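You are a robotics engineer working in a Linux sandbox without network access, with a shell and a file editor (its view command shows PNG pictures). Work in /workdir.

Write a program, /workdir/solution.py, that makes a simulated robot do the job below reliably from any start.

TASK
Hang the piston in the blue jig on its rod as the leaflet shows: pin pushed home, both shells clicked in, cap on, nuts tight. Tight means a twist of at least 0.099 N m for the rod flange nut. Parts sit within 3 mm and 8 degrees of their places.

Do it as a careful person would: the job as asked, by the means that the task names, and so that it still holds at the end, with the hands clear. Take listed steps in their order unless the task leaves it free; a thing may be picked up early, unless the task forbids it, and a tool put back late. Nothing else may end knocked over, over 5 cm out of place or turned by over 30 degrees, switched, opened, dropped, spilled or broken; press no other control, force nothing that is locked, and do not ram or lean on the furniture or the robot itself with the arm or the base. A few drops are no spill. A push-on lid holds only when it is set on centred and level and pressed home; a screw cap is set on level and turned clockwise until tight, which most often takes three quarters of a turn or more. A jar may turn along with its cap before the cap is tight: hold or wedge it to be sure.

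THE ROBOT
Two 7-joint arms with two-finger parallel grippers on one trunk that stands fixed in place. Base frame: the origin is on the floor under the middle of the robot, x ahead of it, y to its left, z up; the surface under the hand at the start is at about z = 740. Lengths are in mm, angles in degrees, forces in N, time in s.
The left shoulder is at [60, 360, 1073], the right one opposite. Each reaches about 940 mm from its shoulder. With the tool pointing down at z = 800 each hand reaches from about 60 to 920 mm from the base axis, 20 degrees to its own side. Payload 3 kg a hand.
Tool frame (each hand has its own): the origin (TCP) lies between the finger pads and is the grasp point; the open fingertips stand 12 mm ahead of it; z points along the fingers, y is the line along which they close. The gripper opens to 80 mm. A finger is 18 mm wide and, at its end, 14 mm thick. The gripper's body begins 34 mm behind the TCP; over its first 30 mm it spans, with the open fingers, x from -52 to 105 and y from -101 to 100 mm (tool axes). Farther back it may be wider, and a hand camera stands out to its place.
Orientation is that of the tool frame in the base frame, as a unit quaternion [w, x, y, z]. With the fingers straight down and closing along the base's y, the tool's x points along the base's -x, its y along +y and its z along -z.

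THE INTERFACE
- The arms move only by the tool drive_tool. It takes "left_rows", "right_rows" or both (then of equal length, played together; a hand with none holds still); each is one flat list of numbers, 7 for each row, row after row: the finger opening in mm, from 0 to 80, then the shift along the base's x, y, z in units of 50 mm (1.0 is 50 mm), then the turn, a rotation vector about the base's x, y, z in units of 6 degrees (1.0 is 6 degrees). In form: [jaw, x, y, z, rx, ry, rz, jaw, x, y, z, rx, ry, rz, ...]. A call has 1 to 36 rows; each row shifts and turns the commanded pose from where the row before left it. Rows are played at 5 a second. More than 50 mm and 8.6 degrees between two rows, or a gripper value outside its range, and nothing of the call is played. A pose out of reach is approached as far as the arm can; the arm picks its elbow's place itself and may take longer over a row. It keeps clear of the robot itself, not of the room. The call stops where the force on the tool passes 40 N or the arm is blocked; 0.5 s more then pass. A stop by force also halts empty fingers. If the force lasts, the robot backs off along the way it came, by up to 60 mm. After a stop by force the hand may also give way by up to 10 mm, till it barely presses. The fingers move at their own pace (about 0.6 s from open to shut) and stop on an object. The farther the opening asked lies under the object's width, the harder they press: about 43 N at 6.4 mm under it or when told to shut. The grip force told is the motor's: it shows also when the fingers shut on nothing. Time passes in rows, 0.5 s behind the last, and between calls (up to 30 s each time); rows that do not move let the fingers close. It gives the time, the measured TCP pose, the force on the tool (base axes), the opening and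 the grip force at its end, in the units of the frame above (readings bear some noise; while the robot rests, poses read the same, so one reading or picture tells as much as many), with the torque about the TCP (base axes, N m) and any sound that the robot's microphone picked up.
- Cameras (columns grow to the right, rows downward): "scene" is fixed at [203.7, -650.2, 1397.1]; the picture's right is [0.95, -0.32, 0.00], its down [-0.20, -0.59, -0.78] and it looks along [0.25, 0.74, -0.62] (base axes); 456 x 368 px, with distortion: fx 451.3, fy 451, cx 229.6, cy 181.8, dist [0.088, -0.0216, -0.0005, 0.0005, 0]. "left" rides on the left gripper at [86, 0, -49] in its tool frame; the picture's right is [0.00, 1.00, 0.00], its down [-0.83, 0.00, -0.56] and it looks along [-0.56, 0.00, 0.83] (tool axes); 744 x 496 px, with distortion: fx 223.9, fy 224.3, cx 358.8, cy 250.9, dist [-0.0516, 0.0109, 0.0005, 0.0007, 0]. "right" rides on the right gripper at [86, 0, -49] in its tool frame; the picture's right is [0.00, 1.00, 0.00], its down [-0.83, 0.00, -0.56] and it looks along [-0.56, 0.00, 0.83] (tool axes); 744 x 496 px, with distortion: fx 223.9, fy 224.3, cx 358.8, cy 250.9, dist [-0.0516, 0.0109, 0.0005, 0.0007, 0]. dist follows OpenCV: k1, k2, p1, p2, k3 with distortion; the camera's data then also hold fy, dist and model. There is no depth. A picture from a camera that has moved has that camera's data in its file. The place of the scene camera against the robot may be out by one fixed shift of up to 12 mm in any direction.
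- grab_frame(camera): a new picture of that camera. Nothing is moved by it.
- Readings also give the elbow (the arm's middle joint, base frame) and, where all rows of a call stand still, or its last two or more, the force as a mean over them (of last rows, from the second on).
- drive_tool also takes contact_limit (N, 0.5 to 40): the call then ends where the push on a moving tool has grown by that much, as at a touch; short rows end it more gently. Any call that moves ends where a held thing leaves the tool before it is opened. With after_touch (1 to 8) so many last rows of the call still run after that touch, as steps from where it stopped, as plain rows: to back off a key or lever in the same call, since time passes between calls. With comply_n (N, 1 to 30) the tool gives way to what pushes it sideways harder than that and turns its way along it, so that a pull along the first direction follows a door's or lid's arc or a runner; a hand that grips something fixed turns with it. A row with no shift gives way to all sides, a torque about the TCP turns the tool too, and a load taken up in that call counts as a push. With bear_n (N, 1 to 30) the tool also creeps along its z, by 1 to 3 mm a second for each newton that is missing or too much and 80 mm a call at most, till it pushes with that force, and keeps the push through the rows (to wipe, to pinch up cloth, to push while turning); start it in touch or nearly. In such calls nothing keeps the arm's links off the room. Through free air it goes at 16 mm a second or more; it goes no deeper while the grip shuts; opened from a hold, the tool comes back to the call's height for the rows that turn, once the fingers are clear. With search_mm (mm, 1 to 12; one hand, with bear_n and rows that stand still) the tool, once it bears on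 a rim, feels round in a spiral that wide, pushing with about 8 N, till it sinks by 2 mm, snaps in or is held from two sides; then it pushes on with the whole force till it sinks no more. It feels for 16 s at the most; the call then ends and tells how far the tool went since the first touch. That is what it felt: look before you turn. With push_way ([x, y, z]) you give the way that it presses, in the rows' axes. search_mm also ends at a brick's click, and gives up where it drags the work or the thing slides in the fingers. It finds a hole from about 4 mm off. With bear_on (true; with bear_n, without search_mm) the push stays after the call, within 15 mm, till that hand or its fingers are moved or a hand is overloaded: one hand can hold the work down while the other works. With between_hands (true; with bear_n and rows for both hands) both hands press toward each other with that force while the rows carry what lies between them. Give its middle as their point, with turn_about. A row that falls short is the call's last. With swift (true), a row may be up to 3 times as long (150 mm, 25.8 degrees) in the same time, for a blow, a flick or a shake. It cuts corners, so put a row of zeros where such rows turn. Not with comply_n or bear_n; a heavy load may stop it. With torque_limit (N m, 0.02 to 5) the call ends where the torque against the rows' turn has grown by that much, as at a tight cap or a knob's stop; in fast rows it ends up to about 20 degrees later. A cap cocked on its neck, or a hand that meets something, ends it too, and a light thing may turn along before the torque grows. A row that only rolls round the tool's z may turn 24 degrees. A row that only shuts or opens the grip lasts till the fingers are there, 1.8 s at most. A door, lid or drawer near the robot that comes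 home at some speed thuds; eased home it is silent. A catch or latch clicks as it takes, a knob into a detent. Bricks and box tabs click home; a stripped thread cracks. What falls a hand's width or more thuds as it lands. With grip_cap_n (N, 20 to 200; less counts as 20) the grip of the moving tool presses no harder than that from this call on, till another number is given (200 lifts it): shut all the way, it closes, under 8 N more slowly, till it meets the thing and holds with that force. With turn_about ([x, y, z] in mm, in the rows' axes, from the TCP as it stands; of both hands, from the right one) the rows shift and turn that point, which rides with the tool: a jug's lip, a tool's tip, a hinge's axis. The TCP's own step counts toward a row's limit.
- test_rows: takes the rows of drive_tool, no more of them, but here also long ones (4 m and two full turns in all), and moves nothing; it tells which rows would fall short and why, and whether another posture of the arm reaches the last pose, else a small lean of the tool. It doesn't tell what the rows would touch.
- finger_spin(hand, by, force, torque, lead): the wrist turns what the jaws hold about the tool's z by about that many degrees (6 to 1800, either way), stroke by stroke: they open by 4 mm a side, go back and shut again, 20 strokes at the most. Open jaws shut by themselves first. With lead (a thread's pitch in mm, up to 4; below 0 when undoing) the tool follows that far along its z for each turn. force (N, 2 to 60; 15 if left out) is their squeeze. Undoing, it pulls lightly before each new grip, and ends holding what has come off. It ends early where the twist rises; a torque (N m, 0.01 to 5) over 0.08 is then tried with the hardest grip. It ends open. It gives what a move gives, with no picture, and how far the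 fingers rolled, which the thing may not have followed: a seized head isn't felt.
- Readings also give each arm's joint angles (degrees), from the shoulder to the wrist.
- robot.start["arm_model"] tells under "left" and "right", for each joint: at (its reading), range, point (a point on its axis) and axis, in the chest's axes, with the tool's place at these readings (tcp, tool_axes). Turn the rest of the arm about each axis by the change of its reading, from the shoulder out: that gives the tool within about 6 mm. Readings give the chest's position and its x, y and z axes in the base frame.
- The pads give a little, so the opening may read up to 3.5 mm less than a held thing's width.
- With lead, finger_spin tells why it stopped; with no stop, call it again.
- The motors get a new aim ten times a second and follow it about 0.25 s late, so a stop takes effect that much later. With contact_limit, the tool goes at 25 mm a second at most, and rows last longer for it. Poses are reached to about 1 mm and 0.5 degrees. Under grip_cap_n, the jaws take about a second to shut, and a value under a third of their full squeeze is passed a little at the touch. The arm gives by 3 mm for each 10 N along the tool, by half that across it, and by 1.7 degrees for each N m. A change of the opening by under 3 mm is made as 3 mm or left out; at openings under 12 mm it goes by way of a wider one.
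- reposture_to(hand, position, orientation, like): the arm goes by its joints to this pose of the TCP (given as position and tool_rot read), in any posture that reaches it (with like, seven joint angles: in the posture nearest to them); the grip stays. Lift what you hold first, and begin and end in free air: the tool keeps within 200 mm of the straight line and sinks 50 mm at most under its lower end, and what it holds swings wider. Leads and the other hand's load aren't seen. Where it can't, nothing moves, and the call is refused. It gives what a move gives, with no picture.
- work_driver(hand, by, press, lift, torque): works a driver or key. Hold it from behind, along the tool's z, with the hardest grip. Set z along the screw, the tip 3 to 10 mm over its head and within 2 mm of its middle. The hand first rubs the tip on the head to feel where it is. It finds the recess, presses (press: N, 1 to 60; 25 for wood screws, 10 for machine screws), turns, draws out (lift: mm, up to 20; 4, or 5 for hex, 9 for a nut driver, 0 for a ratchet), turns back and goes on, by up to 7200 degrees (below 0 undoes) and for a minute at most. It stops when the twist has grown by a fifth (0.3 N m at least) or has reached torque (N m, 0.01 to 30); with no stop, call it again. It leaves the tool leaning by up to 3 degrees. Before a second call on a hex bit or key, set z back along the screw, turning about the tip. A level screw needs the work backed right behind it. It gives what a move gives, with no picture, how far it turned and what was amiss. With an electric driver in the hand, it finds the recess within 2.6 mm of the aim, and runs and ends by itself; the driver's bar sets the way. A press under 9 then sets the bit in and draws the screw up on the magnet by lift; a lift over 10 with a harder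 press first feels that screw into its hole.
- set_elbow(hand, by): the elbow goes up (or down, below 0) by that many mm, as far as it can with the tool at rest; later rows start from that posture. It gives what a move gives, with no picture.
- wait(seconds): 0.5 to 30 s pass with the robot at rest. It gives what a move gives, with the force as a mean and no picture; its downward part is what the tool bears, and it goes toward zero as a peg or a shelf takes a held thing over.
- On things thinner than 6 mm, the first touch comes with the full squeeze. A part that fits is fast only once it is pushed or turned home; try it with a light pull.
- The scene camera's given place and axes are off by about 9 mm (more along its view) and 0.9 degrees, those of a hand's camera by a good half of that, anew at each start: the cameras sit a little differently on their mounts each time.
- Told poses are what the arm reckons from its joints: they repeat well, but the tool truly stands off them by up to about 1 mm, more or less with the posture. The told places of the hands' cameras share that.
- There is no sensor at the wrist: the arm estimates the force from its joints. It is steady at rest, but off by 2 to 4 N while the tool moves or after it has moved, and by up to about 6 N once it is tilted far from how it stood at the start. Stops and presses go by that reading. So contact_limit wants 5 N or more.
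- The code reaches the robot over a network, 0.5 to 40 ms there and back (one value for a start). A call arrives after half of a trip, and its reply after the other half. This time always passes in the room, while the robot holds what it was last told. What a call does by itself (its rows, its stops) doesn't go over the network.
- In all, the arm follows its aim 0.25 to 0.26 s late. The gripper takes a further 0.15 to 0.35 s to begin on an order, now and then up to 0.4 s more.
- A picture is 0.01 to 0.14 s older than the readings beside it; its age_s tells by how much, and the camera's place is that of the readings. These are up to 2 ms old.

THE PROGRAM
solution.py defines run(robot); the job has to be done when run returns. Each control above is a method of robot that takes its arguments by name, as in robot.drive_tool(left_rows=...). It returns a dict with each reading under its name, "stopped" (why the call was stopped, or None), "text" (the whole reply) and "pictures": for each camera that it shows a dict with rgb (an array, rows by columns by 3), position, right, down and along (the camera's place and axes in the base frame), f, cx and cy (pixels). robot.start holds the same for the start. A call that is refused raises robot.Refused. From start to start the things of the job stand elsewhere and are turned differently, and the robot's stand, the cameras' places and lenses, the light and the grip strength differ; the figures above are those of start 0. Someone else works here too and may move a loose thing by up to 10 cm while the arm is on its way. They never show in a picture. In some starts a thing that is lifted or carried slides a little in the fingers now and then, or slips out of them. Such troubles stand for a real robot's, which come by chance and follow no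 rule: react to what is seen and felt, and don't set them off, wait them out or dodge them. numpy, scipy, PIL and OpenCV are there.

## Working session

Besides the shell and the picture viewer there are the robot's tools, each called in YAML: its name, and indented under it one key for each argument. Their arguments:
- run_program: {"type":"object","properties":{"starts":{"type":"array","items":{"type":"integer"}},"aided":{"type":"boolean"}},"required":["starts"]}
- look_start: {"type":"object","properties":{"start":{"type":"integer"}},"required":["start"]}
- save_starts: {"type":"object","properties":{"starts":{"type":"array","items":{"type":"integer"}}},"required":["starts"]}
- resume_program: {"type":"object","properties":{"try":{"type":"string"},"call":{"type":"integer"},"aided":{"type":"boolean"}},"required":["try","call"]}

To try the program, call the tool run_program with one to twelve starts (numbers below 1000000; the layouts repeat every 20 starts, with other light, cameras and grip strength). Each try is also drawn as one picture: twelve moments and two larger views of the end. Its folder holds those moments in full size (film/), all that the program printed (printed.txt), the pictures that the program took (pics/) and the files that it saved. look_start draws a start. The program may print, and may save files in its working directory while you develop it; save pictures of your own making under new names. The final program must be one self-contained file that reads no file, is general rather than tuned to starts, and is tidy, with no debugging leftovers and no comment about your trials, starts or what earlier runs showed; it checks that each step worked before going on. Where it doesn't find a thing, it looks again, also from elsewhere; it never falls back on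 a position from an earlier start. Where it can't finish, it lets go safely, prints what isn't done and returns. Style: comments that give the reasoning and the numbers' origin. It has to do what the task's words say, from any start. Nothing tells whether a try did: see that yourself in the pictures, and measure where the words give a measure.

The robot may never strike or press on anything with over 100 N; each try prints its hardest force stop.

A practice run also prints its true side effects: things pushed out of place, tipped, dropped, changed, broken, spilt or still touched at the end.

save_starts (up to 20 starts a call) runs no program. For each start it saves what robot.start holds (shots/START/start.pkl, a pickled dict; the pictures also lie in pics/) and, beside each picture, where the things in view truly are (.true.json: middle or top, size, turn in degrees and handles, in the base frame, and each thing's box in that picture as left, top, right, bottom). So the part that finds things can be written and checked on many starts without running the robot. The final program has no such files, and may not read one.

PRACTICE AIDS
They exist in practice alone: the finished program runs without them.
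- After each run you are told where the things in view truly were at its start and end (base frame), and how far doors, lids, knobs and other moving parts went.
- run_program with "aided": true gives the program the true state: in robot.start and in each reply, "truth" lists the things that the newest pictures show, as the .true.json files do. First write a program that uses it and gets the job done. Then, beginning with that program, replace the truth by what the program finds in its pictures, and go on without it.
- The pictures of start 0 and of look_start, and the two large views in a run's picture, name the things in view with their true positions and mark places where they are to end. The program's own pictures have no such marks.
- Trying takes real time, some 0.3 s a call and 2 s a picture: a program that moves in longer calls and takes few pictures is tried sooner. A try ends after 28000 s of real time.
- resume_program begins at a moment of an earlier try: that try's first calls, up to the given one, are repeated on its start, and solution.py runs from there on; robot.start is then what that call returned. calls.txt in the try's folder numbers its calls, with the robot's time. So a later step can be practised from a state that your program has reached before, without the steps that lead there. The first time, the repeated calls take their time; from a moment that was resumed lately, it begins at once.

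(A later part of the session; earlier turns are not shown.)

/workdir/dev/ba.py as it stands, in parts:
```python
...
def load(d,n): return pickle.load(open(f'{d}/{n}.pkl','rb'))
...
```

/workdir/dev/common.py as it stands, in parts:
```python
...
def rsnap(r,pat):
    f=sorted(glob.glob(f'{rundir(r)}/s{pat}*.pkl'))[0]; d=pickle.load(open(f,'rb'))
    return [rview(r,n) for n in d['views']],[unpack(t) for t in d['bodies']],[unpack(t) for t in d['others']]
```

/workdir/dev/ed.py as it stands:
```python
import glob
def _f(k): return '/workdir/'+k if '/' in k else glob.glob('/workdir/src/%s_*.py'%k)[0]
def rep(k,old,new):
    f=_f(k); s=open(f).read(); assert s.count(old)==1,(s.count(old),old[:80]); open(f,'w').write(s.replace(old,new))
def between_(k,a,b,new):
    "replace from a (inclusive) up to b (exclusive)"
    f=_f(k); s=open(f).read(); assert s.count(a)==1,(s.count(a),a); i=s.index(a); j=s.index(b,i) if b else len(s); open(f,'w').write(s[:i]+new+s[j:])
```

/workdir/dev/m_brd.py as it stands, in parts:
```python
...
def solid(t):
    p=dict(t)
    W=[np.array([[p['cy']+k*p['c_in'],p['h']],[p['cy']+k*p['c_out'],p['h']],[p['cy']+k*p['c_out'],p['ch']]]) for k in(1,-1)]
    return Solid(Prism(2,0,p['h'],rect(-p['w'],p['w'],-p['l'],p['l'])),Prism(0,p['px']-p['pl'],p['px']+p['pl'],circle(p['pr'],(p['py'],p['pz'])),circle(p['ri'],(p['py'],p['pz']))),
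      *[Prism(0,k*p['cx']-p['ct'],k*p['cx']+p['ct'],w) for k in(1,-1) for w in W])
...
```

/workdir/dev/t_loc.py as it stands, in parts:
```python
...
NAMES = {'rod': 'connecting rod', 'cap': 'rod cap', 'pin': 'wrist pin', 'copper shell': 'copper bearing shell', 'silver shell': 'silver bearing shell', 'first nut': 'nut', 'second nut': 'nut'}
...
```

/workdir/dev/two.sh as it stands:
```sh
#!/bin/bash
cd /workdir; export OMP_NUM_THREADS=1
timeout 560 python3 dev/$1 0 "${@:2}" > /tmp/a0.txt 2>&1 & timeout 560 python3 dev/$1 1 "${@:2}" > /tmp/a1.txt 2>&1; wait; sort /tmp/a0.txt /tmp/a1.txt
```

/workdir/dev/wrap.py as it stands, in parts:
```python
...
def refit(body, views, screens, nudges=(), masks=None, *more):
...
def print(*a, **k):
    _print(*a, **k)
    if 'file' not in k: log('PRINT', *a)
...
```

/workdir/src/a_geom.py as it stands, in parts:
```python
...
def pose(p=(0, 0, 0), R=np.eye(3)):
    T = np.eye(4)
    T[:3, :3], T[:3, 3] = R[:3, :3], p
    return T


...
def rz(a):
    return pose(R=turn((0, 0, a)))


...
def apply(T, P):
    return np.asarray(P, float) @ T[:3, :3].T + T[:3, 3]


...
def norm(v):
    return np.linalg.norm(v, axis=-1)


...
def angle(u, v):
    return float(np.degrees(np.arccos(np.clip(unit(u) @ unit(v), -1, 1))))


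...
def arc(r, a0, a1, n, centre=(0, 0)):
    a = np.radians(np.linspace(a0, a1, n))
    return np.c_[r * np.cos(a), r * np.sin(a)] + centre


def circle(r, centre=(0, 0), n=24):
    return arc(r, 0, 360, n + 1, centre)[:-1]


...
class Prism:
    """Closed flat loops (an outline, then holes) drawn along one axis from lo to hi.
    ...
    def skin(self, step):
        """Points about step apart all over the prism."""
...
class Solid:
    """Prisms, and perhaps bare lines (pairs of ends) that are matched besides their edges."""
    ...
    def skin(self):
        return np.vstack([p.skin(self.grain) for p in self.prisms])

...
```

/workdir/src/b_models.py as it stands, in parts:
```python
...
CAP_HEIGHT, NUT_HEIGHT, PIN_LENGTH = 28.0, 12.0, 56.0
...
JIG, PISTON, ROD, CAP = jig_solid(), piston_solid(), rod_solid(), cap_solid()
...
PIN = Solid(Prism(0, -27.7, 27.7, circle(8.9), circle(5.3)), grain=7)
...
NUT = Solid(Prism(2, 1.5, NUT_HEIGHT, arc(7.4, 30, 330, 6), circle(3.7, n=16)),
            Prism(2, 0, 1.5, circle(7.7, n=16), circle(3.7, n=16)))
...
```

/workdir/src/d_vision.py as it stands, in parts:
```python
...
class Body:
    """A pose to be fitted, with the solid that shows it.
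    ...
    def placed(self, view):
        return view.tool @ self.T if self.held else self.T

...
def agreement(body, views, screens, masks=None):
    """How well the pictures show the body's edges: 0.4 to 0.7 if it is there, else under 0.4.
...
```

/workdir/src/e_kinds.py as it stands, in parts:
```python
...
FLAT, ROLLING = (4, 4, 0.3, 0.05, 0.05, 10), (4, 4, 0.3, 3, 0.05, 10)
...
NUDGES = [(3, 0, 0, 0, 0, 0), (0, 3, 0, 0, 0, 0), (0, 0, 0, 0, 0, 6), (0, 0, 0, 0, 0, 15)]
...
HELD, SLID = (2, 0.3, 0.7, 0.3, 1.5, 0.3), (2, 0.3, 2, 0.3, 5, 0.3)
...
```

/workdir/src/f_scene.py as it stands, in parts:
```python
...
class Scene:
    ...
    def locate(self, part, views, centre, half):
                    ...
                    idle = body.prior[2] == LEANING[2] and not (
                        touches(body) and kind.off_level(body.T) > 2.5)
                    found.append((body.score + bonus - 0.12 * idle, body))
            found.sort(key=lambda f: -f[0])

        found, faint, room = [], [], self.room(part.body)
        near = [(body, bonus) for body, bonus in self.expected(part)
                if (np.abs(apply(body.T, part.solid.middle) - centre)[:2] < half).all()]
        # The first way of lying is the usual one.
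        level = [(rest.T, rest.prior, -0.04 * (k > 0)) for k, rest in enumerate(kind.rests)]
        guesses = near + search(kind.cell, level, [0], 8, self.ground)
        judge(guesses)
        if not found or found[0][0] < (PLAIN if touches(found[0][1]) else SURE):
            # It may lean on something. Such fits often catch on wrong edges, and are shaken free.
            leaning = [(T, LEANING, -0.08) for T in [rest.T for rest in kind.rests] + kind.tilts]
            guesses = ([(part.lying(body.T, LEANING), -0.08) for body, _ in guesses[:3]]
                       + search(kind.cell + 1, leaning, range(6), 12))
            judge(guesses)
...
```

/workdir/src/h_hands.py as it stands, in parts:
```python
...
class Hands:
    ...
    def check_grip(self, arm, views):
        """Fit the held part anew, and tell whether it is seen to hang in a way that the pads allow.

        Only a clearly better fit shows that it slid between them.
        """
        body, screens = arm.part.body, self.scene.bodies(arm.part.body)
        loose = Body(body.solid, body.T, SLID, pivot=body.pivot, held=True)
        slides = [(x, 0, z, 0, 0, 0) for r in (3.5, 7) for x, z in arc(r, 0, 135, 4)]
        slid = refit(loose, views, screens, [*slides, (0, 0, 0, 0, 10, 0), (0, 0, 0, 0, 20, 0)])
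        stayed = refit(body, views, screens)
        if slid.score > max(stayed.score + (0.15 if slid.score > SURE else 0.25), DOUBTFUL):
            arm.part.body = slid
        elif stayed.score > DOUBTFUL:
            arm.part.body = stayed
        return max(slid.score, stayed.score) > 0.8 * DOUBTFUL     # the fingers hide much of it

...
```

View /workdir/dev/v.png

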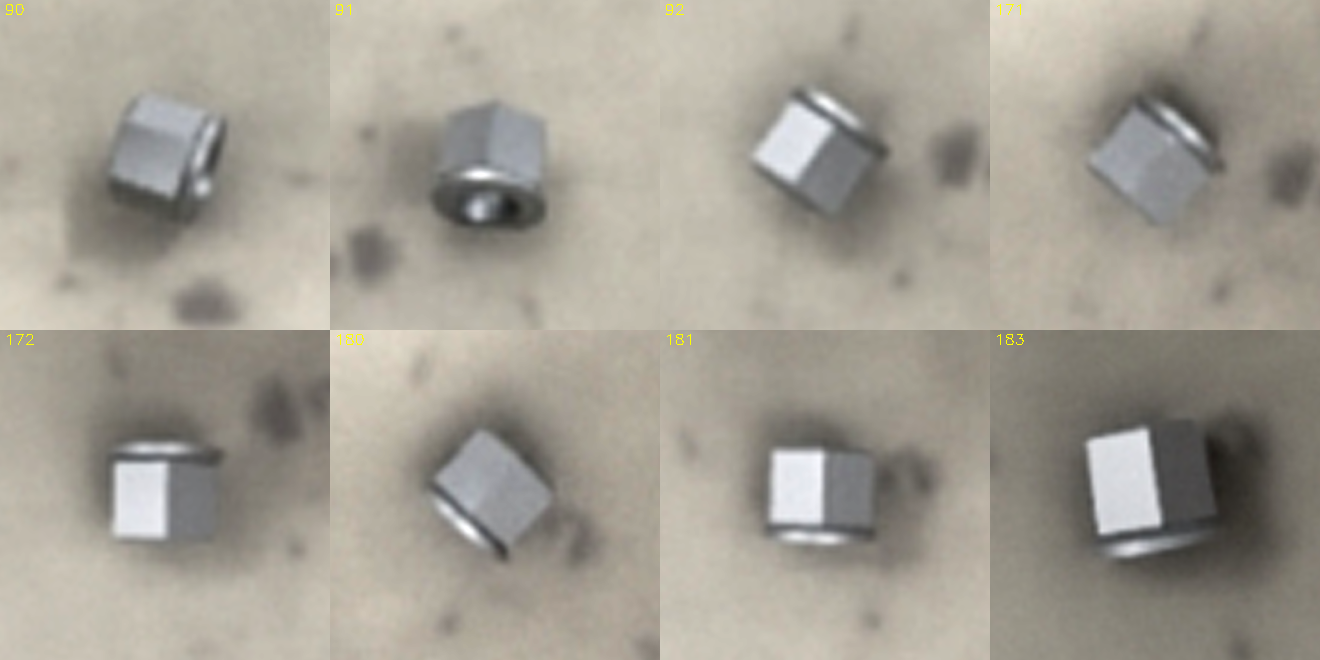

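```bash
cd /workdir; sed -n 90,100p src/b_models.py; python3 dev/snap.py 041_start66 092_loc 172_loc; grep -n "def draw" -A25 dev/common.py | head -50
```

```text
# The next work place along the bench, seen from the jig: a leaflet, a jig and flat parts.
NEIGHBOUR = Solid(Prism(2, 0, 270, rect(200, 420, -800, -405), drawn=False),
                  Prism(2, 0, 140, rect(-100, 200, -700, -530), drawn=False),
                  Prism(2, 0, 8, rect(-210, -90, -700, -490), drawn=False), grain=30)
PIN = Solid(Prism(0, -27.7, 27.7, circle(8.9), circle(5.3)), grain=7)
# A nut's origin is in the middle of its flange's face. Along y it measures 13 mm between the
# jaws and when it lies on its side, though that is where its hexagon shows two corners.
NUT = Solid(Prism(2, 1.5, NUT_HEIGHT, arc(7.4, 30, 330, 6), circle(3.7, n=16)),
            Prism(2, 0, 1.5, circle(7.7, n=16), circle(3.7, n=16)))
NUT.skin = Prism(2, 0, NUT_HEIGHT, circle(7.4, n=6)).skin(6)

17:def draw(items,cols=3,size=(500,400),out='/workdir/dev/v.png',gain=1.3,maxs=7):
18-    # items: (view, bodies[, title])
19-    ims=[]
20-    for it in items:
21-        v,bs=it[:2]
22-        uvs=[edge_points(b,v,list(bs)+list(it[3] if len(it)>3 else []),2.0)[1] for b in bs]
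23-        uv=np.vstack([u for u in uvs]+[np.zeros((0,2))])
24-        if len(uv)==0: uv=np.array([[0,0],v.size])
25-        c=(uv.max(0)+uv.min(0))/2; s=min(maxs,(np.array(size)/((uv.max(0)-uv.min(0))*1.15+10)).min())
26-        M=np.array([[-s,0,size[0]/2+s*c[0]],[0,-s,size[1]/2+s*c[1]]])
27-        im=cv2.warpAffine(np.clip(v.rgb[:,:,::-1]*gain,0,255).astype(np.uint8),M,size,flags=cv2.INTER_CUBIC)
28-        for u,col in zip(uvs,[(0,255,0),(0,0,255),(255,255,0),(255,0,255),(0,255,255)]*5):
29-            for q in u@M[:,:2].T+M[:,2]: cv2.rectangle(im,(int(round(q[0])),int(round(q[1]))),(int(round(q[0]))+(s>3),int(round(q[1]))+(s>3)),col,-1)
30-        cv2.putText(im,str(it[2]) if len(it)>2 else str(getattr(v,'n','')),(4,14),0,0.5,(0,255,255)); ims.append(im)
31-    while len(ims)%cols: ims.append(ims[0]*0)
32-    cv2.imwrite(out,np.vstack([np.hstack(ims[i:i+cols]) for i in range(0,len(ims),cols)]))
33-def rundir(r): return sorted(glob.glob(f'/workdir/runs/{r}*'))[0]
34-_M={}
35-def rview(r,n,mounts=None):
36-    d=rundir(r); p=pickle.load(open(f'{d}/v{n:03d}.pkl','rb'))
37-    pic=dict(p['pic']); pic['rgb']=cv2.imread(f'{d}/v{n:03d}.jpg')[:,:,::-1]
38-    if mounts is None: m=newmount(); m.T=p['mount'].copy()
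39-    else: m=mounts[p['side']]
40-    v=View(pic,p['tool'],p['opening'],m); v.n=n; v.side=p['side']; v.truth=p['truth']; v.logged=p['mount']; return v
41-def unpack(t):
42-    name,T,held,prisms,lines,prior,frame,pivot=t
```

View /workdir/dev/v.png

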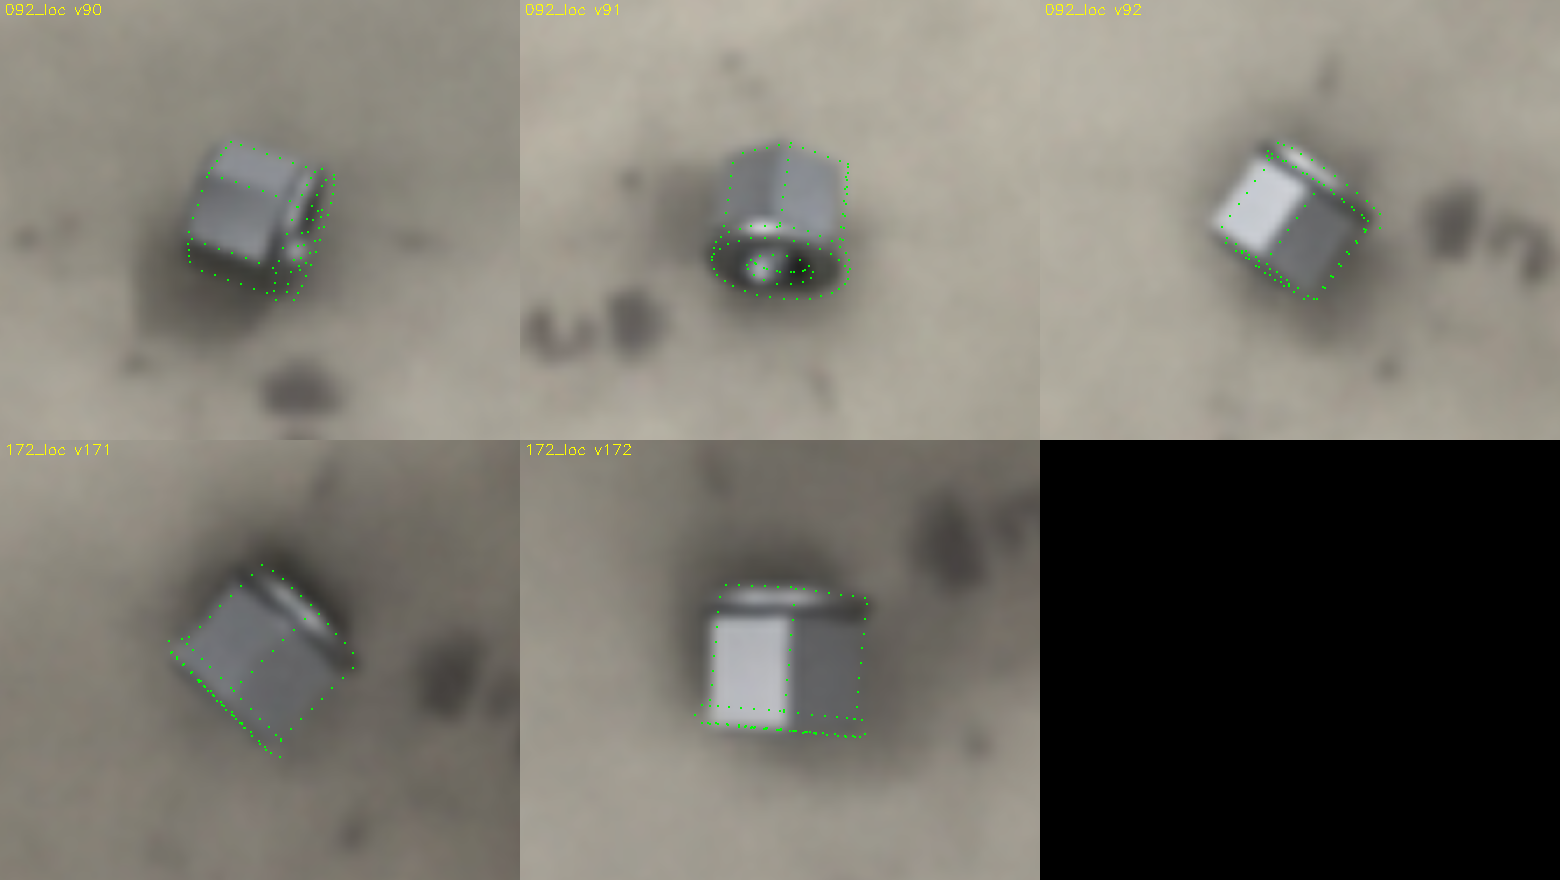

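```bash
cd /workdir; cat > dev/t_nut2.py <<'EOF'
__name__='x'; exec(open('/workdir/dev/t_loc.py').read())
def mk(h0,f1,fr=7.7,hr=7.4,bore=3.7,f0=0):
    s=Solid(Prism(2,h0,NUT_HEIGHT,arc(hr,30,330,6),circle(bore,n=16)),Prism(2,f0,f1,circle(fr,n=16),circle(bore,n=16))); s.skin=NUT.skin; return s
VAR=eval(sys.argv[2]); S=[mk(*v) for v in VAR]
cases=[]; cnt={}
for f in sorted(glob.glob('/workdir/runs/0[34]*/s*_loc_*nut.pkl'))[::-1]:
    d=pickle.load(open(f,'rb'))
    if len(d['views'])>3 or not d['bodies']: continue
    r=f.split('/')[-2]; tag=f.split('/')[-1][1:-4]
    T=d['bodies'][0][1]; ref=apply(T,NUT.middle)
    tr=[t for t in pickle.load(open(f"/workdir/runs/{r}/v{d['views'][-1]:03d}.pkl",'rb'))['truth'] if t['name'].endswith('nut')]
    if not tr: continue
    t=min(tr,key=lambda t:norm(np.array(t['centre'])-ref))
    if norm(t['centre']-ref)>3 or ref[2]>760 or abs(angle(T[:3,2],(0,0,1))-t['tilt'])>10: continue
    k=round(t['tilt']/90); cnt[k]=cnt.get(k,0)+1
    if k==1 or cnt[k]<=30: cases.append((r,tag,k,np.array(t['centre'])))
res={}
for r,tag,k,c in cases[int(sys.argv[1])::2]:
    vs,bs,os_=rsnap(r,tag); row=[]
    for s in S:
        b=Body(s,bs[0].T,FLAT,bs[0].frame,NUT.middle); a=refit(b,vs,os_,NUDGES)
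        fl=Body(s,pose(apply(a.T,NUT.middle))@rz(180)@pose(-apply(a.T,NUT.middle))@a.T,FLAT,bs[0].frame,NUT.middle)
        o=refit(fl,vs,os_,NUDGES) if k==1 else a
        w=a if a.score>=o.score else o
        row.append((w.score,a.score-o.score,norm(apply(w.T,NUT.middle)-c)))
    res.setdefault(k,[]).append(row)
    if k==1: print('  ',r[:3],r[9:],tag[:3],' | '.join('%.2f %+.2f'%x[:2] for x in row))
for k,x in res.items(): x=np.array(x); print(k,len(x),' | '.join('%.3f m%.3f e%.2f'%tuple(y) for y in np.abs(x).mean(0)))
EOF
dev/two.sh t_nut2.py "[(1.5,1.5),(2.6,1.4),(2.6,2.6),(2.4,1.2),(2.6,1.4,7.9)]"
```

```text
   032 36 097 0.46 +0.03 | 0.56 +0.08 | 0.50 +0.01 | 0.54 +0.05 | 0.56 +0.08
   033 34 027 0.43 +0.15 | 0.44 +0.10 | 0.42 +0.06 | 0.41 +0.07 | 0.43 +0.10
   033 34 030 0.35 +0.06 | 0.33 +0.01 | 0.38 +0.05 | 0.32 -0.00 | 0.32 +0.00
   033 34 032 0.45 +0.14 | 0.46 +0.12 | 0.43 +0.08 | 0.44 +0.11 | 0.45 +0.12
   033 34 101 0.41 +0.09 | 0.43 +0.11 | 0.40 +0.10 | 0.44 +0.10 | 0.45 +0.13
   033 34 103 0.49 +0.16 | 0.52 +0.13 | 0.53 +0.09 | 0.52 +0.12 | 0.52 +0.13
   035 35 016 0.46 +0.04 | 0.44 +0.00 | 0.43 -0.00 | 0.44 +0.01 | 0.44 +0.01
   035 35 018 0.49 +0.04 | 0.54 +0.06 | 0.53 -0.01 | 0.54 +0.09 | 0.53 +0.06
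   035 35 027 0.36 +0.09 | 0.38 +0.11 | 0.43 +0.17 | 0.38 +0.11 | 0.39 +0.11
   041 66 092 0.37 +0.06 | 0.37 +0.04 | 0.40 +0.15 | 0.36 +0.04 | 0.36 +0.04
   041 66 139 0.36 +0.02 | 0.36 +0.07 | 0.38 +0.12 | 0.35 +0.04 | 0.35 +0.05
   041 66 164 0.38 +0.03 | 0.35 -0.02 | 0.39 -0.10 | 0.35 -0.00 | 0.34 -0.01
   041 66 172 0.39 -0.07 | 0.43 -0.06 | 0.48 -0.16 | 0.40 -0.06 | 0.42 -0.05
   041 66 184 0.47 +0.05 | 0.50 +0.11 | 0.46 +0.06 | 0.51 +0.10 | 0.50 +0.12
   041 66 186 0.45 +0.01 | 0.50 +0.03 | 0.52 +0.05 | 0.49 -0.02 | 0.50 +0.03
0 15 0.529 m0.000 e0.72 | 0.552 m0.000 e0.71 | 0.539 m0.000 e0.71 | 0.549 m0.000 e0.72 | 0.552 m0.000 e0.68
0 15 0.546 m0.000 e0.88 | 0.564 m0.000 e0.86 | 0.552 m0.000 e0.87 | 0.564 m0.000 e0.88 | 0.562 m0.000 e0.87
1 7 0.437 m0.085 e0.94 | 0.464 m0.081 e0.92 | 0.470 m0.083 e0.92 | 0.451 m0.072 e1.04 | 0.457 m0.077 e0.91
1 8 0.410 m0.056 e1.10 | 0.419 m0.059 e1.09 | 0.422 m0.080 e1.05 | 0.418 m0.053 e1.38 | 0.418 m0.062 e1.08
```

```bash
cd /workdir; dev/two.sh t_nut2.py "[(2.6,2.0),(2.6,2.6,7.5),(2.8,2.2),(2.6,2.2,7.7,7.5),(2.6,2.2,7.7,7.4,4.0),(2.6,2.2,7.7,7.4,3.4),(2.6,2.2,7.7,7.4,3.7,0.3)]" | grep -v "^   03[23]"
```

```text
   035 35 016 0.44 +0.02 | 0.43 +0.03 | 0.42 +0.00 | 0.43 -0.01 | 0.42 +0.02 | 0.43 -0.01 | 0.43 +0.02
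   035 35 018 0.57 +0.07 | 0.55 -0.01 | 0.60 +0.08 | 0.55 +0.03 | 0.56 +0.03 | 0.55 +0.03 | 0.56 +0.05
   035 35 027 0.40 +0.11 | 0.44 +0.16 | 0.40 +0.12 | 0.42 +0.12 | 0.42 +0.11 | 0.41 +0.12 | 0.40 +0.11
   041 66 092 0.37 +0.05 | 0.40 +0.12 | 0.40 +0.10 | 0.39 +0.08 | 0.38 +0.08 | 0.39 +0.08 | 0.38 +0.06
   041 66 139 0.36 +0.06 | 0.39 +0.13 | 0.38 +0.10 | 0.37 +0.08 | 0.37 +0.08 | 0.37 +0.08 | 0.36 +0.06
   041 66 164 0.38 -0.06 | 0.39 -0.09 | 0.38 -0.07 | 0.40 -0.07 | 0.39 -0.08 | 0.39 -0.08 | 0.37 -0.04
   041 66 172 0.44 -0.03 | 0.49 -0.15 | 0.46 -0.05 | 0.44 -0.05 | 0.46 -0.06 | 0.45 -0.05 | 0.42 -0.03
   041 66 184 0.46 +0.06 | 0.46 +0.06 | 0.46 +0.08 | 0.46 +0.06 | 0.48 +0.08 | 0.47 +0.07 | 0.47 +0.06
   041 66 186 0.52 +0.05 | 0.51 +0.04 | 0.54 +0.05 | 0.52 +0.04 | 0.52 +0.04 | 0.53 +0.06 | 0.49 +0.02
0 15 0.546 m0.000 e0.71 | 0.544 m0.000 e0.72 | 0.544 m0.000 e0.71 | 0.542 m0.000 e0.74 | 0.553 m0.000 e0.70 | 0.525 m0.000 e0.72 | 0.542 m0.000 e0.72
0 15 0.557 m0.000 e0.85 | 0.555 m0.000 e0.90 | 0.558 m0.000 e0.85 | 0.552 m0.000 e0.88 | 0.566 m0.000 e0.86 | 0.541 m0.000 e0.87 | 0.556 m0.000 e0.85
1 7 0.467 m0.065 e0.81 | 0.477 m0.082 e0.92 | 0.482 m0.072 e0.80 | 0.469 m0.062 e0.77 | 0.471 m0.064 e0.80 | 0.469 m0.066 e0.78 | 0.460 m0.067 e0.79
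1 8 0.421 m0.072 e1.08 | 0.424 m0.077 e1.05 | 0.427 m0.084 e1.07 | 0.426 m0.071 e1.09 | 0.427 m0.075 e1.06 | 0.423 m0.071 e1.08 | 0.417 m0.065 e1.07
```

```bash
cd /workdir; dev/two.sh t_nut2.py "[(1.5,1.5),(2.7,2.7,7.5,7.4,4.0),(2.7,2.7,7.5,7.4,4.3),(2.7,2.7,7.6,7.3,4.0),(3,3,7.5,7.4,4.0)]" | grep -v "^   03[23]"
```

```text
   035 35 016 0.46 +0.04 | 0.41 +0.01 | 0.42 +0.00 | 0.43 -0.03 | 0.41 -0.02
   035 35 018 0.49 +0.04 | 0.55 +0.00 | 0.56 -0.02 | 0.56 -0.01 | 0.56 -0.01
   035 35 027 0.36 +0.09 | 0.44 +0.16 | 0.43 +0.14 | 0.43 +0.14 | 0.42 +0.11
   041 66 092 0.37 +0.06 | 0.42 +0.14 | 0.41 +0.15 | 0.42 +0.15 | 0.41 +0.17
   041 66 139 0.36 +0.02 | 0.40 +0.17 | 0.38 +0.15 | 0.40 +0.16 | 0.41 +0.18
   041 66 164 0.38 +0.03 | 0.38 -0.10 | 0.38 -0.09 | 0.38 -0.11 | 0.41 -0.13
   041 66 172 0.39 -0.07 | 0.49 -0.15 | 0.48 -0.14 | 0.48 -0.18 | 0.49 -0.14
   041 66 184 0.47 +0.05 | 0.46 +0.07 | 0.45 +0.07 | 0.45 +0.07 | 0.44 +0.09
   041 66 186 0.45 +0.01 | 0.51 +0.02 | 0.51 +0.02 | 0.51 +0.02 | 0.52 -0.02
0 15 0.529 m0.000 e0.72 | 0.551 m0.000 e0.72 | 0.549 m0.000 e0.74 | 0.553 m0.000 e0.70 | 0.556 m0.000 e0.72
0 15 0.546 m0.000 e0.88 | 0.569 m0.000 e0.90 | 0.563 m0.000 e0.93 | 0.565 m0.000 e0.86 | 0.572 m0.000 e0.88
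1 7 0.437 m0.085 e0.94 | 0.484 m0.083 e0.79 | 0.481 m0.085 e0.93 | 0.485 m0.095 e0.94 | 0.492 m0.085 e1.19
1 8 0.410 m0.056 e1.10 | 0.424 m0.080 e1.04 | 0.420 m0.075 e1.02 | 0.422 m0.082 e1.03 | 0.420 m0.084 e1.36
```

```bash
cd /workdir; python3 - <<'EOF'
exec(open('/workdir/dev/ed.py').read())
rep('b','''NUT = Solid(Prism(2, 1.5, NUT_HEIGHT, arc(7.4, 30, 330, 6), circle(3.7, n=16)),
            Prism(2, 0, 1.5, circle(7.7, n=16), circle(3.7, n=16)))''','''NUT = Solid(Prism(2, 2.7, NUT_HEIGHT, arc(7.4, 30, 330, 6), circle(4, n=16)),
            Prism(2, 0, 2.7, circle(7.6, n=16), circle(4, n=16)))''')
rep('f','''        # The first way of lying is the usual one.
        level = [(rest.T, rest.prior, -0.04 * (k > 0)) for k, rest in enumerate(kind.rests)]''','''        # The first way of lying is the usual one, unless the part has been lost.
        level = [(rest.T, rest.prior, -0.04 * (k > 0 and part.last is None))
                 for k, rest in enumerate(kind.rests)]''')
EOF
ls runs/041_start66/s0[12]*held*; cat dev/t_slip.py | head -40
```

```text
runs/041_start66/s017_refit_rod_held.pkl
runs/041_start66/s018_refit_rod_held.pkl
runs/041_start66/s022_refit_rod_held.pkl
runs/041_start66/s027_refit_pin_held.pkl
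import re,glob,sys,collections
C=collections.Counter(); Sl=collections.Counter()
for f in sorted(glob.glob('/workdir/runs/%s*/log.txt'%sys.argv[1])):
    cur=None; out=[]; w=0
    for l in open(f):
        m=re.search(r'PICK (.*) (left|right) grip (\d+)',l)
        if m: n=m[1].split()[-1]; g=int(m[3]); cur=(n,'final' if (n=='shell' and g<6) else 'o' if n=='shell' else ''); C[cur]+=1; k=0; out.append(n[0]+'F'*(cur[1]=='final'))
        m=re.match(r' *#\d+ t\d+ . (\w+).*?\[[^]]*, ([0-9.]+)\] w ([0-9.]+)',l)
        if m and cur:
            k+=1
            if 'SETBACK the' in l and 'slipped' in l: Sl[cur]+=1; out[-1]+='!%d(w%s)'%(k-3,w)
            w=m[3]
    print(f.split('/')[-2],*out)
for k in C: print(k,Sl[k],'/',C[k])
```

```bash
cd /workdir; cat > dev/t_slid.py <<'EOF'
# held snapshots: compare slid fits with 1 and more rounds against the truth
__name__='x'; exec(open('/workdir/dev/t_loc.py').read())
N={'rod':ROD,'cap':CAP,'pin':PIN}
for f in sorted(glob.glob('/workdir/runs/0[34][15-9]*/s*_refit_*_held.pkl'))[int(sys.argv[1])::2]:
    r=f.split('/')[-2]; tag=f.split('/')[-1][1:-4]; name=tag[10:-5].replace('_',' ')
    d=pickle.load(open(f,'rb'))
    vs,bs,os_=rsnap(r,tag); body=bs[1]; body.score=agreement(bs[0],vs,os_)
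    if body.score>0.33: continue
    tr=[t for t in vs[-1].truth if t['name'].endswith(NAMES[name])]
    if not tr: continue
    mid=(0,0,68.5) if name=='rod' else (body.solid.skin.min(0)+body.solid.skin.max(0))/2
    def err(b):
        m=apply(b.placed(vs[-1]),mid); t=min(tr,key=lambda t:norm(np.array(t['centre'])-m))
        return '%.2f e%.1f dt%.0f'%(b.score,norm(t['centre']-m),abs(angle(b.placed(vs[-1])[:3,2],(0,0,1))-t['tilt']))
    loose=Body(body.solid,body.T,SLID,pivot=body.pivot,held=True)
    slides=[(x,0,z,0,0,0) for r_ in (3.5,7) for x,z in arc(r_,0,135,4)]; nud=[*slides,(0,0,0,0,10,0),(0,0,0,0,20,0)]
    bs[0].score=body.score
    print(r[:3],r[9:],tag[:3],name[:6],len(vs),err(bs[0]),'|',err(refit(loose,vs,os_,nud)),'|',err(refit(loose,vs,os_,nud,rounds=3)),flush=True)
EOF
dev/two.sh t_slid.py
```

```text
031 29 016 rod 1 0.11 e24.6 dt21 | 0.77 e2.1 dt0 | 0.77 e2.1 dt0
031 31 022 pin 2 0.27 e0.8 dt57 | 0.40 e1.0 dt57 | 0.40 e1.0 dt57
031 31 081 silver 2 0.13 e6.7 dt4 | 0.19 e8.9 dt5 | 0.24 e16.8 dt24
031 32 027 pin 2 0.29 e1.5 dt60 | 0.41 e2.0 dt60 | 0.41 e2.0 dt60
036 43 051 copper 2 0.32 e1.5 dt0 | 0.52 e2.3 dt0 | 0.59 e1.6 dt0
036 46 036 silver 1 0.15 e6.2 dt13 | 0.33 e3.6 dt14 | 0.33 e3.6 dt14
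037 51 026 pin 2 0.31 e2.1 dt60 | 0.36 e2.0 dt60 | 0.36 e2.0 dt60
037 51 063 silver 1 0.28 e4.3 dt8 | 0.62 e6.3 dt4 | 0.62 e6.3 dt4
038 49 016 rod 1 0.11 e24.9 dt21 | 0.72 e1.9 dt1 | 0.72 e1.9 dt1
038 49 025 pin 2 0.32 e0.4 dt75 | 0.37 e0.5 dt75 | 0.37 e0.5 dt75
038 54 108 cap 1 0.25 e4.5 dt180 | 0.65 e1.5 dt180 | 0.65 e1.5 dt180
038 60 053 rod 1 0.09 e1.7 dt4 | 0.32 e3.8 dt2 | 0.66 e1.4 dt0
038 61 017 rod 2 0.09 e6.3 dt3 | 0.33 e1.5 dt2 | 0.64 e1.2 dt0
039 49 016 rod 1 0.14 e23.7 dt20 | 0.38 e4.6 dt0 | 0.73 e2.7 dt0
039 54 050 silver 1 0.06 e4.3 dt5 | 0.31 e2.6 dt4 | 0.38 e1.3 dt1
039 62 057 cap 1 0.28 e6.5 dt1 | 0.71 e3.4 dt3 | 0.71 e3.4 dt3
039 66 126 silver 1 0.22 e121.4 dt88 | 0.28 e123.8 dt78 | 0.28 e123.8 dt78
041 66 017 rod 2 0.07 e5.3 dt3 | 0.36 e3.3 dt2 | 0.64 e0.7 dt0
041 66 018 rod 1 0.15 e4.4 dt4 | 0.41 e2.0 dt2 | 0.63 e1.1 dt0
041 66 173 first  1 0.29 e1.5 dt124 | 0.30 e1.7 dt124 | 0.30 e1.7 dt124
041 69 016 rod 1 0.16 e24.0 dt19 | 0.75 e2.2 dt0 | 0.75 e2.2 dt0
041 71 016 copper 1 0.10 e4.4 dt0 | 0.18 e5.1 dt2 | 0.18 e5.1 dt2
```

```bash
cd /workdir; python3 - <<'EOF'
exec(open('/workdir/dev/ed.py').read())
rep('h','''        slid = refit(loose, views, screens, [*slides, (0, 0, 0, 0, 10, 0), (0, 0, 0, 0, 20, 0)])''','''        swings = [(0, 0, 0, 0, a, 0) for a in (10, 20)]
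        slid = refit(loose, views, screens, slides + swings, rounds=3)''')
EOF
cat src/a_geom.py src/b_models.py
```

```text
"""Hang the piston that stands in the blue jig on its connecting rod.

The leaflet's order: rod into the piston, pin in from the robot's side, copper shell into the
rod, silver shell into the cap, cap onto the studs, two flange nuts.

Everything is found with the hand cameras, by matching the edges of small solid models. A part
that does not lie in a way from which it can be fitted, as at the start or after a slip, is
turned over on the bench till it does. Lengths are in mm, angles in degrees, forces in N.
"""

from collections import deque, namedtuple
from copy import copy
from functools import cached_property, partial
from itertools import islice, product

import cv2
import numpy as np
from scipy import ndimage
from scipy.spatial import cKDTree
from scipy.spatial.transform import Rotation

# ---------------------------------------------------------------------------------------------
# Poses, as 4 x 4 matrices
# ---------------------------------------------------------------------------------------------


def turn(vector):
    return Rotation.from_rotvec(np.radians(np.asarray(vector, float))).as_matrix()


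def turn_of(T):
    return np.degrees(Rotation.from_matrix(T[..., :3, :3]).as_rotvec())


def pose(p=(0, 0, 0), R=np.eye(3)):
    T = np.eye(4)
    T[:3, :3], T[:3, 3] = R[:3, :3], p
    return T


def shift(x, y, z):
    return pose((x, y, z))


def rx(a):
    return pose(R=turn((a, 0, 0)))


def ry(a):
    return pose(R=turn((0, a, 0)))


def rz(a):
    return pose(R=turn((0, 0, a)))


def squared(M):
    """The rotation nearest to a matrix of rounded axes."""
    u, _, v = np.linalg.svd(np.asarray(M, float))
    return u @ v


inv = np.linalg.inv


def apply(T, P):
    return np.asarray(P, float) @ T[:3, :3].T + T[:3, 3]


def apply_all(Ts, P):
    """The points P under each of the poses Ts."""
    return P @ Ts[:, :3, :3].transpose(0, 2, 1) + Ts[:, None, :3, 3]


def norm(v):
    return np.linalg.norm(v, axis=-1)


def unit(v):
    return np.asarray(v, float) / np.maximum(norm(v), 1e-9)[..., None]


def angle(u, v):
    return float(np.degrees(np.arccos(np.clip(unit(u) @ unit(v), -1, 1))))


def gap(A, B):
    """Distance and angle between two poses."""
    return float(norm(A[:3, 3] - B[:3, 3])), float(norm(turn_of(inv(A) @ B)))


def between(A, B, step=12.0, swing=5.0):
    """Poses along the straight, evenly turning way from A to B, without A."""
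    distance, turned = gap(A, B)
    count = int(np.ceil(max(distance / step, turned / swing, 1)))
    d, w = B[:3, 3] - A[:3, 3], turn_of(B @ inv(A))
    return np.array([pose(A[:3, 3] + s * d, turn(s * w) @ A[:3, :3])
                     for s in np.arange(1, count + 1) / count])


# ---------------------------------------------------------------------------------------------
# Solids: unions of prisms, with their edges, their skin and an exact test of what they hide
# ---------------------------------------------------------------------------------------------


def arc(r, a0, a1, n, centre=(0, 0)):
    a = np.radians(np.linspace(a0, a1, n))
    return np.c_[r * np.cos(a), r * np.sin(a)] + centre


def circle(r, centre=(0, 0), n=24):
    return arc(r, 0, 360, n + 1, centre)[:-1]


def rect(u0, u1, v0, v1):
    return np.array([[u0, v0], [u1, v0], [u1, v1], [u0, v1]], float)


def mirrored(half):
    """A closed outline from its half at u >= 0."""
    half = np.asarray(half, float)
    other = half[::-1] * (-1, 1)
    return np.vstack([half, other[np.abs(other[:, 0]) > 1e-6]])


def spaced(lo, hi, step):
    """Numbers from lo to hi, both included, at most step apart."""
    return np.linspace(lo, hi, int(np.ceil(norm(np.atleast_1d(hi - lo)) / step)) + 1)


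class Prism:
    """Closed flat loops (an outline, then holes) drawn along one axis from lo to hi.

    The loops' coordinates are (y, z) along x, (x, z) along y and (x, y) along z. A prism that
    is not drawn has no edges to match; it still hides things and is in the way. A floor is one
    on which parts may lie.
    """

    def __init__(self, axis, lo, hi, *loops, drawn=True, floor=False):
        self.axis, self.lo, self.hi, self.loops = axis, lo, hi, loops
        self.drawn, self.floor = drawn, floor
        self.plane = [i for i in range(3) if i != axis]
        self.a = np.vstack(loops).astype(float)
        self.b = np.vstack([np.roll(loop, -1, 0) for loop in loops]).astype(float)
        self.before = np.vstack([np.roll(loop, 1, 0) for loop in loops]).astype(float)

    def lift(self, flat, level):
        P = np.empty((len(flat), 3))
        P[:, self.plane], P[:, self.axis] = flat, level
        return P

    def moved(self, d):
        return Prism(self.axis, self.lo + d[self.axis], self.hi + d[self.axis],
                     *[loop + d[self.plane] for loop in self.loops], drawn=self.drawn)

    def faces(self):
        """The corners of the two end faces, and of all the side faces."""
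        lo, hi = (self.lift(self.a, level) for level in (self.lo, self.hi))
        sides = np.stack([lo, self.lift(self.b, self.lo), self.lift(self.b, self.hi), hi], 1)
        return np.stack([lo, hi])[:, :len(self.loops[0])], sides

    def edges(self):
        """Ends of all edges, and the normals of the two faces at a smooth one (else zeros)."""
        n1, n2 = (unit(d[:, ::-1] * (1, -1)) for d in (self.a - self.before, self.b - self.a))
        smooth = ((n1 * n2).sum(1) > np.cos(np.radians(24)))[:, None]
        none = np.zeros((2 * len(self.a), 3))
        lo, hi = self.lift(self.a, self.lo), self.lift(self.a, self.hi)
        return (np.vstack([lo, hi, lo]),
                np.vstack([self.lift(self.b, self.lo), self.lift(self.b, self.hi), hi]),
                np.vstack([none, self.lift(n1 * smooth, 0)]),
                np.vstack([none, self.lift(n2 * smooth, 0)]))

    def skin(self, step):
        """Points about step apart all over the prism."""
        rim = np.vstack([spaced(a, b, step)[:-1] for a, b in zip(self.a, self.b)])
        grid = np.meshgrid(*[spaced(u.min(), u.max(), step) for u in self.a.T])
        grid = np.stack(grid, -1).reshape(-1, 2)
        face = grid[self.contains(grid)]
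        return np.vstack([self.lift(rim, level) for level in spaced(self.lo, self.hi, step)]
                         + [self.lift(face, level) for level in (self.lo, self.hi)])

    def contains(self, flat):
        a, b = self.a, self.b
        u, v = flat[:, :1], flat[:, 1:]
        spans = (a[:, 1] > v) != (b[:, 1] > v)
        at = a[:, 0] + (v - a[:, 1]) * (b[:, 0] - a[:, 0]) / (b[:, 1] - a[:, 1] + 1e-12)
        return (spans & (at > u)).sum(1) % 2 == 1

    def blocks(self, P, eye):
        """Which of the straight lines from the points P to the eye pass through the prism."""
        d = eye - P
        d = np.where(np.abs(d) < 1e-9, 1e-9, d)
        box = [self.lift(self.a.min(0)[None], self.lo), self.lift(self.a.max(0)[None], self.hi)]
        ta, tb = (box[0] - P) / d, (box[1] - P) / d
        t0 = np.maximum(np.minimum(ta, tb).max(1) - 1e-6, 0)
        t1 = np.minimum(np.maximum(ta, tb).min(1) + 1e-6, 1)
        out = t0 < t1
        i = np.flatnonzero(out)
        if len(i):
            s = (P[i] + d[i] * t0[i, None])[:, self.plane]
            r = (d[i] * (t1 - t0)[i, None])[:, self.plane]
            e, w = self.b - self.a, self.a - s[:, None]
            det = r[:, :1] * e[:, 1] - r[:, 1:] * e[:, 0] + 1e-15
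            on_ray = (w[..., 0] * e[:, 1] - w[..., 1] * e[:, 0]) / det
            on_edge = (w[..., 0] * r[:, 1:] - w[..., 1] * r[:, :1]) / det
            crosses = (on_ray > 0) & (on_ray < 1) & (on_edge >= 0) & (on_edge <= 1)
            out[i] = crosses.any(1) | self.contains(s)
        return out


class Solid:
    """Prisms, and perhaps bare lines (pairs of ends) that are matched besides their edges."""

    def __init__(self, *prisms, lines=(), grain=5.0):
        self.prisms, self.grain = prisms, grain
        self.lines = np.array(lines, float).reshape(-1, 2, 3)
        a, b = self.lines.transpose(1, 0, 2)
        parts = [p.edges() for p in prisms if p.drawn] + [(a, b, 0 * a, 0 * a)]
        self.a, self.b, self.n1, self.n2 = (np.vstack(x) for x in zip(*parts))

    @cached_property
    def skin(self):
        return np.vstack([p.skin(self.grain) for p in self.prisms])

    @cached_property
    def middle(self):
        return (self.a.min(0) + self.a.max(0)) / 2

    @cached_property
    def radius(self):
        return norm(self.a - self.middle).max()

    def joined(self, other, d=(0, 0, 0)):
        """This solid with another one, whose origin comes to lie at d."""
        d = np.array(d, float)
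        return Solid(*self.prisms, *[p.moved(d) for p in other.prisms], grain=self.grain,
                     lines=np.vstack([self.lines, other.lines + d]))

    def grounded(self, T):
        """The pose with T's turn in which the solid stands on z = 0, its middle over the origin."""
        x, y, _ = apply(T, self.middle)
        return shift(-x, -y, -apply(T, self.skin)[:, 2].min()) @ T

    def hides(self, P, eye):
        """P and the eye in the solid's own frame; a point on its surface does not hide itself."""
        P = P + 0.5 * unit(eye - P)
        out = np.zeros(len(P), bool)
        for prism in self.prisms:
            i = np.flatnonzero(~out)
            out[i] = prism.blocks(P[i], eye)
        return out

    def outline(self, eye, step, phase=0.5):
        """Points step apart on the edges that are seen from the eye, and the edges' directions."""
        view = eye - self.a
        shown = (self.n1 * view).sum(1) * (self.n2 * view).sum(1) <= 0
        length = norm(self.b - self.a) * shown
        ends = np.cumsum(length)
        s = np.arange(step * phase, ends[-1], step)
        i = np.searchsorted(ends, s)
        along = unit(self.b[i] - self.a[i])
        P = self.b[i] - along * (ends[i] - s)[:, None]
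        # An edge that points at the eye is only a dot in the picture.
        keep = ~self.hides(P, eye) & (np.abs((along * unit(eye - P)).sum(1)) < 0.96)
        return P[keep], along[keep]


# ---------------------------------------------------------------------------------------------
# The things of the job. Their sizes were measured in close pictures from several sides.
# In each part's frame x runs along its bore and z points up as it is fitted.
# ---------------------------------------------------------------------------------------------

BORE_HEIGHT = 43.0      # the piston's pin bore over the bench
ROD_LENGTH = 112.0      # small end to big end, centre to centre
SADDLE = 22.5           # radius of the big end's bore, and of the shells' backs
LINING = 20.4           # a shell's inner radius
STUD_Y, STUD_LENGTH = 30.0, 38.5
CAP_HEIGHT, NUT_HEIGHT, PIN_LENGTH = 28.0, 12.0, 56.0
BOSS_FACE = 30.0        # from the piston's axis to the outer faces of its bosses


def jig_solid():
    """Origin on the bench under the piston's axis."""
    post = np.array([[39.7, 10], [49, 10], [49, 151.8], [43, 151.8], [39.7, 147.7]])
    bolts = [Prism(2, 10, 13, circle(5, (x, y), 8), drawn=False)
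             for x in (-45, 45) for y in (-55, 55)]
    return Solid(Prism(2, 1.5, 10, rect(-55.1, 55.1, -65.1, 65.1), floor=True),
                 Prism(0, -8, 8, post), Prism(0, -8, 8, post * (-1, 1)),
                 Prism(2, 10, 18, circle(38.3, n=20), drawn=False), *bolts, grain=7)


def piston_solid():
    """Crown down; origin in the middle of the pin bore."""
    boss = np.vstack([arc(14.3, 0, 180, 11), [[-16, -15], [16, -15]]]), circle(9.2, n=20)
    skirt = np.vstack([arc(36, 44.3, 135.7, 9), arc(32.3, 135.7, 44.3, 9)])
    webs = [Prism(2, -15, 14, rect(x - 1.5, x + 1.5, y - 6, y + 6), drawn=False)
            for x in (-23.5, 23.5) for y in (-20, 20)]
    return Solid(Prism(0, 12, BOSS_FACE, *boss), Prism(0, -BOSS_FACE, -12, *boss),
                 Prism(2, -15, 23, skirt), Prism(2, -15, 23, -skirt),
                 Prism(2, -31, -14.5, circle(36, n=20), drawn=False), *webs, grain=7)


def rod_solid():
    """Origin in the small end."""
    top = ROD_LENGTH
    fork = mirrored(np.vstack([arc(SADDLE, -90, 0, 7, (0, top)), [
        [38.5, top], [38.5, top - 20], [21.3, top - 26.7], [11.3, top - 42]]]))
    flange = np.array([[11.3, top - 42], [8.1, 11], [5.6, 12.3], [8.8, top - 42]])
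    web = mirrored([[10, top - 42], [7, 11.5]])
    studs = [Prism(2, top, top + STUD_LENGTH - 1, circle(3.8, (0, y), 16))
             for y in (-STUD_Y, STUD_Y)]
    return Solid(Prism(0, -11, 11, fork), Prism(0, -10.7, 10.7, circle(13.5), circle(9.3)),
                 Prism(0, -7, 7, flange), Prism(0, -7, 7, flange * (-1, 1)),
                 Prism(0, -2, 2, web, drawn=False), *studs, grain=7)


def cap_solid():
    """Origin in the middle of its joint face."""
    side = mirrored(np.vstack([arc(SADDLE, 90, 0, 7), [[38.5, 0], [38.5, CAP_HEIGHT]]]))
    rims = [np.c_[circle(4.7, (0, y), 16), np.full(16, z)]
            for y in (-STUD_Y, STUD_Y) for z in (0, CAP_HEIGHT)]
    return Solid(Prism(0, -11, 11, side), grain=6,
                 lines=np.vstack([np.stack([rim, np.roll(rim, 1, 0)], 1) for rim in rims]))


def board_solid():
    """Origin on the bench under its middle; two V cradles at its -y end, pin rails at +y."""
    wedge = np.array([[4, 8], [26, 8], [26, 22]])
    cradles = [Prism(0, x - 5, x + 5, wedge * (s, 1) + (-35, 0))
               for x in (-22, 22) for s in (-1, 1)]
    rails = [Prism(2, 8, 13, rect(-15, 15, y - 1.5, y + 1.5), drawn=False, floor=True)
             for y in (29, 51)]
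    return Solid(Prism(2, 0.5, 8, rect(-40, 40, -75, 75), floor=True), *cradles, *rails, grain=7)


def leaflet_solid():
    """Origin on the bench under its foot. Its rim and the frame printed in it are matched."""
    rim = np.array([[151, -210, 265], [0, -210, 3], [0, 210, 3], [151, 210, 265]])
    printed = np.array([[139, -203, 244], [3.5, -203, 9], [3.5, 203, 9], [139, 203, 244]])
    stand = Prism(1, -209, 209, np.array([[1, 0], [190, 0], [160, 265], [153, 265]]), drawn=False)
    return Solid(stand, grain=20,
                 lines=np.vstack([np.stack([c[:-1], c[1:]], 1) for c in (rim, printed)]))


def shell_solid(side):
    """Origin on its axis, hollow side up (side 1) or down. Its ends stop 2 degrees short."""
    wall = np.vstack([arc(SADDLE - 0.1, -178, -2, 13), arc(LINING, -2, -178, 13)])
    return Solid(Prism(0, -9, 9, wall * side))


JIG, PISTON, ROD, CAP = jig_solid(), piston_solid(), rod_solid(), cap_solid()
BOARD, LEAFLET, SHELL = board_solid(), leaflet_solid(), shell_solid(1)
PIN_ON_BOARD = shift(0, 40, 17)
TRAY = Solid(Prism(2, 0, 30, rect(-55, 55, -60, 60), rect(-52, 52, -57, 57)), grain=10)
# The next work place along the bench, seen from the jig: a leaflet, a jig and flat parts.
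NEIGHBOUR = Solid(Prism(2, 0, 270, rect(200, 420, -800, -405), drawn=False),
                  Prism(2, 0, 140, rect(-100, 200, -700, -530), drawn=False),
                  Prism(2, 0, 8, rect(-210, -90, -700, -490), drawn=False), grain=30)
PIN = Solid(Prism(0, -27.7, 27.7, circle(8.9), circle(5.3)), grain=7)
# A nut's origin is in the middle of its flange's face. Along y it measures 13 mm between the
# jaws and when it lies on its side, though that is where its hexagon shows two corners.
NUT = Solid(Prism(2, 2.7, NUT_HEIGHT, arc(7.4, 30, 330, 6), circle(4, n=16)),
            Prism(2, 0, 2.7, circle(7.6, n=16), circle(4, n=16)))
NUT.skin = Prism(2, 0, NUT_HEIGHT, circle(7.4, n=6)).skin(6)


def hand_solid(opening):
    """The fingers and the front of the gripper in the tool frame, as things that hide others."""
    finger = np.array([[-0.5, 10], [14.5, 10], [15, -7], [26.5, -22], [26.5, -34], [8.5, -34],
                       [8.5, -20], [14, -19], [7, -7], [-0.5, -7]]) + (opening / 2, 0)
    return Solid(*[Prism(0, -9.5, 9.5, finger * (s, 1), drawn=False) for s in (-1, 1)],
                 Prism(2, -60, -33, rect(-25, 25, -104, 104), drawn=False))


def pad_solid(opening):
    """The sharp borders of the dark finger pads, in the tool frame."""
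    far, toe = (-8.45, 7.9, -5.8), (7.5, 9.45, 10.15)
    lines = np.array([(far, (8.45, 8.05, -5.6)), (far, (-8.45, 0.5, -5.8)),
                      (toe, (8.45, 9.15, -5.6)), (toe, (7.5, 0.5, 10.15))]) + (0, opening / 2, 0)
    return Solid(lines=np.vstack([lines, lines * (1, -1, 1)]))
```

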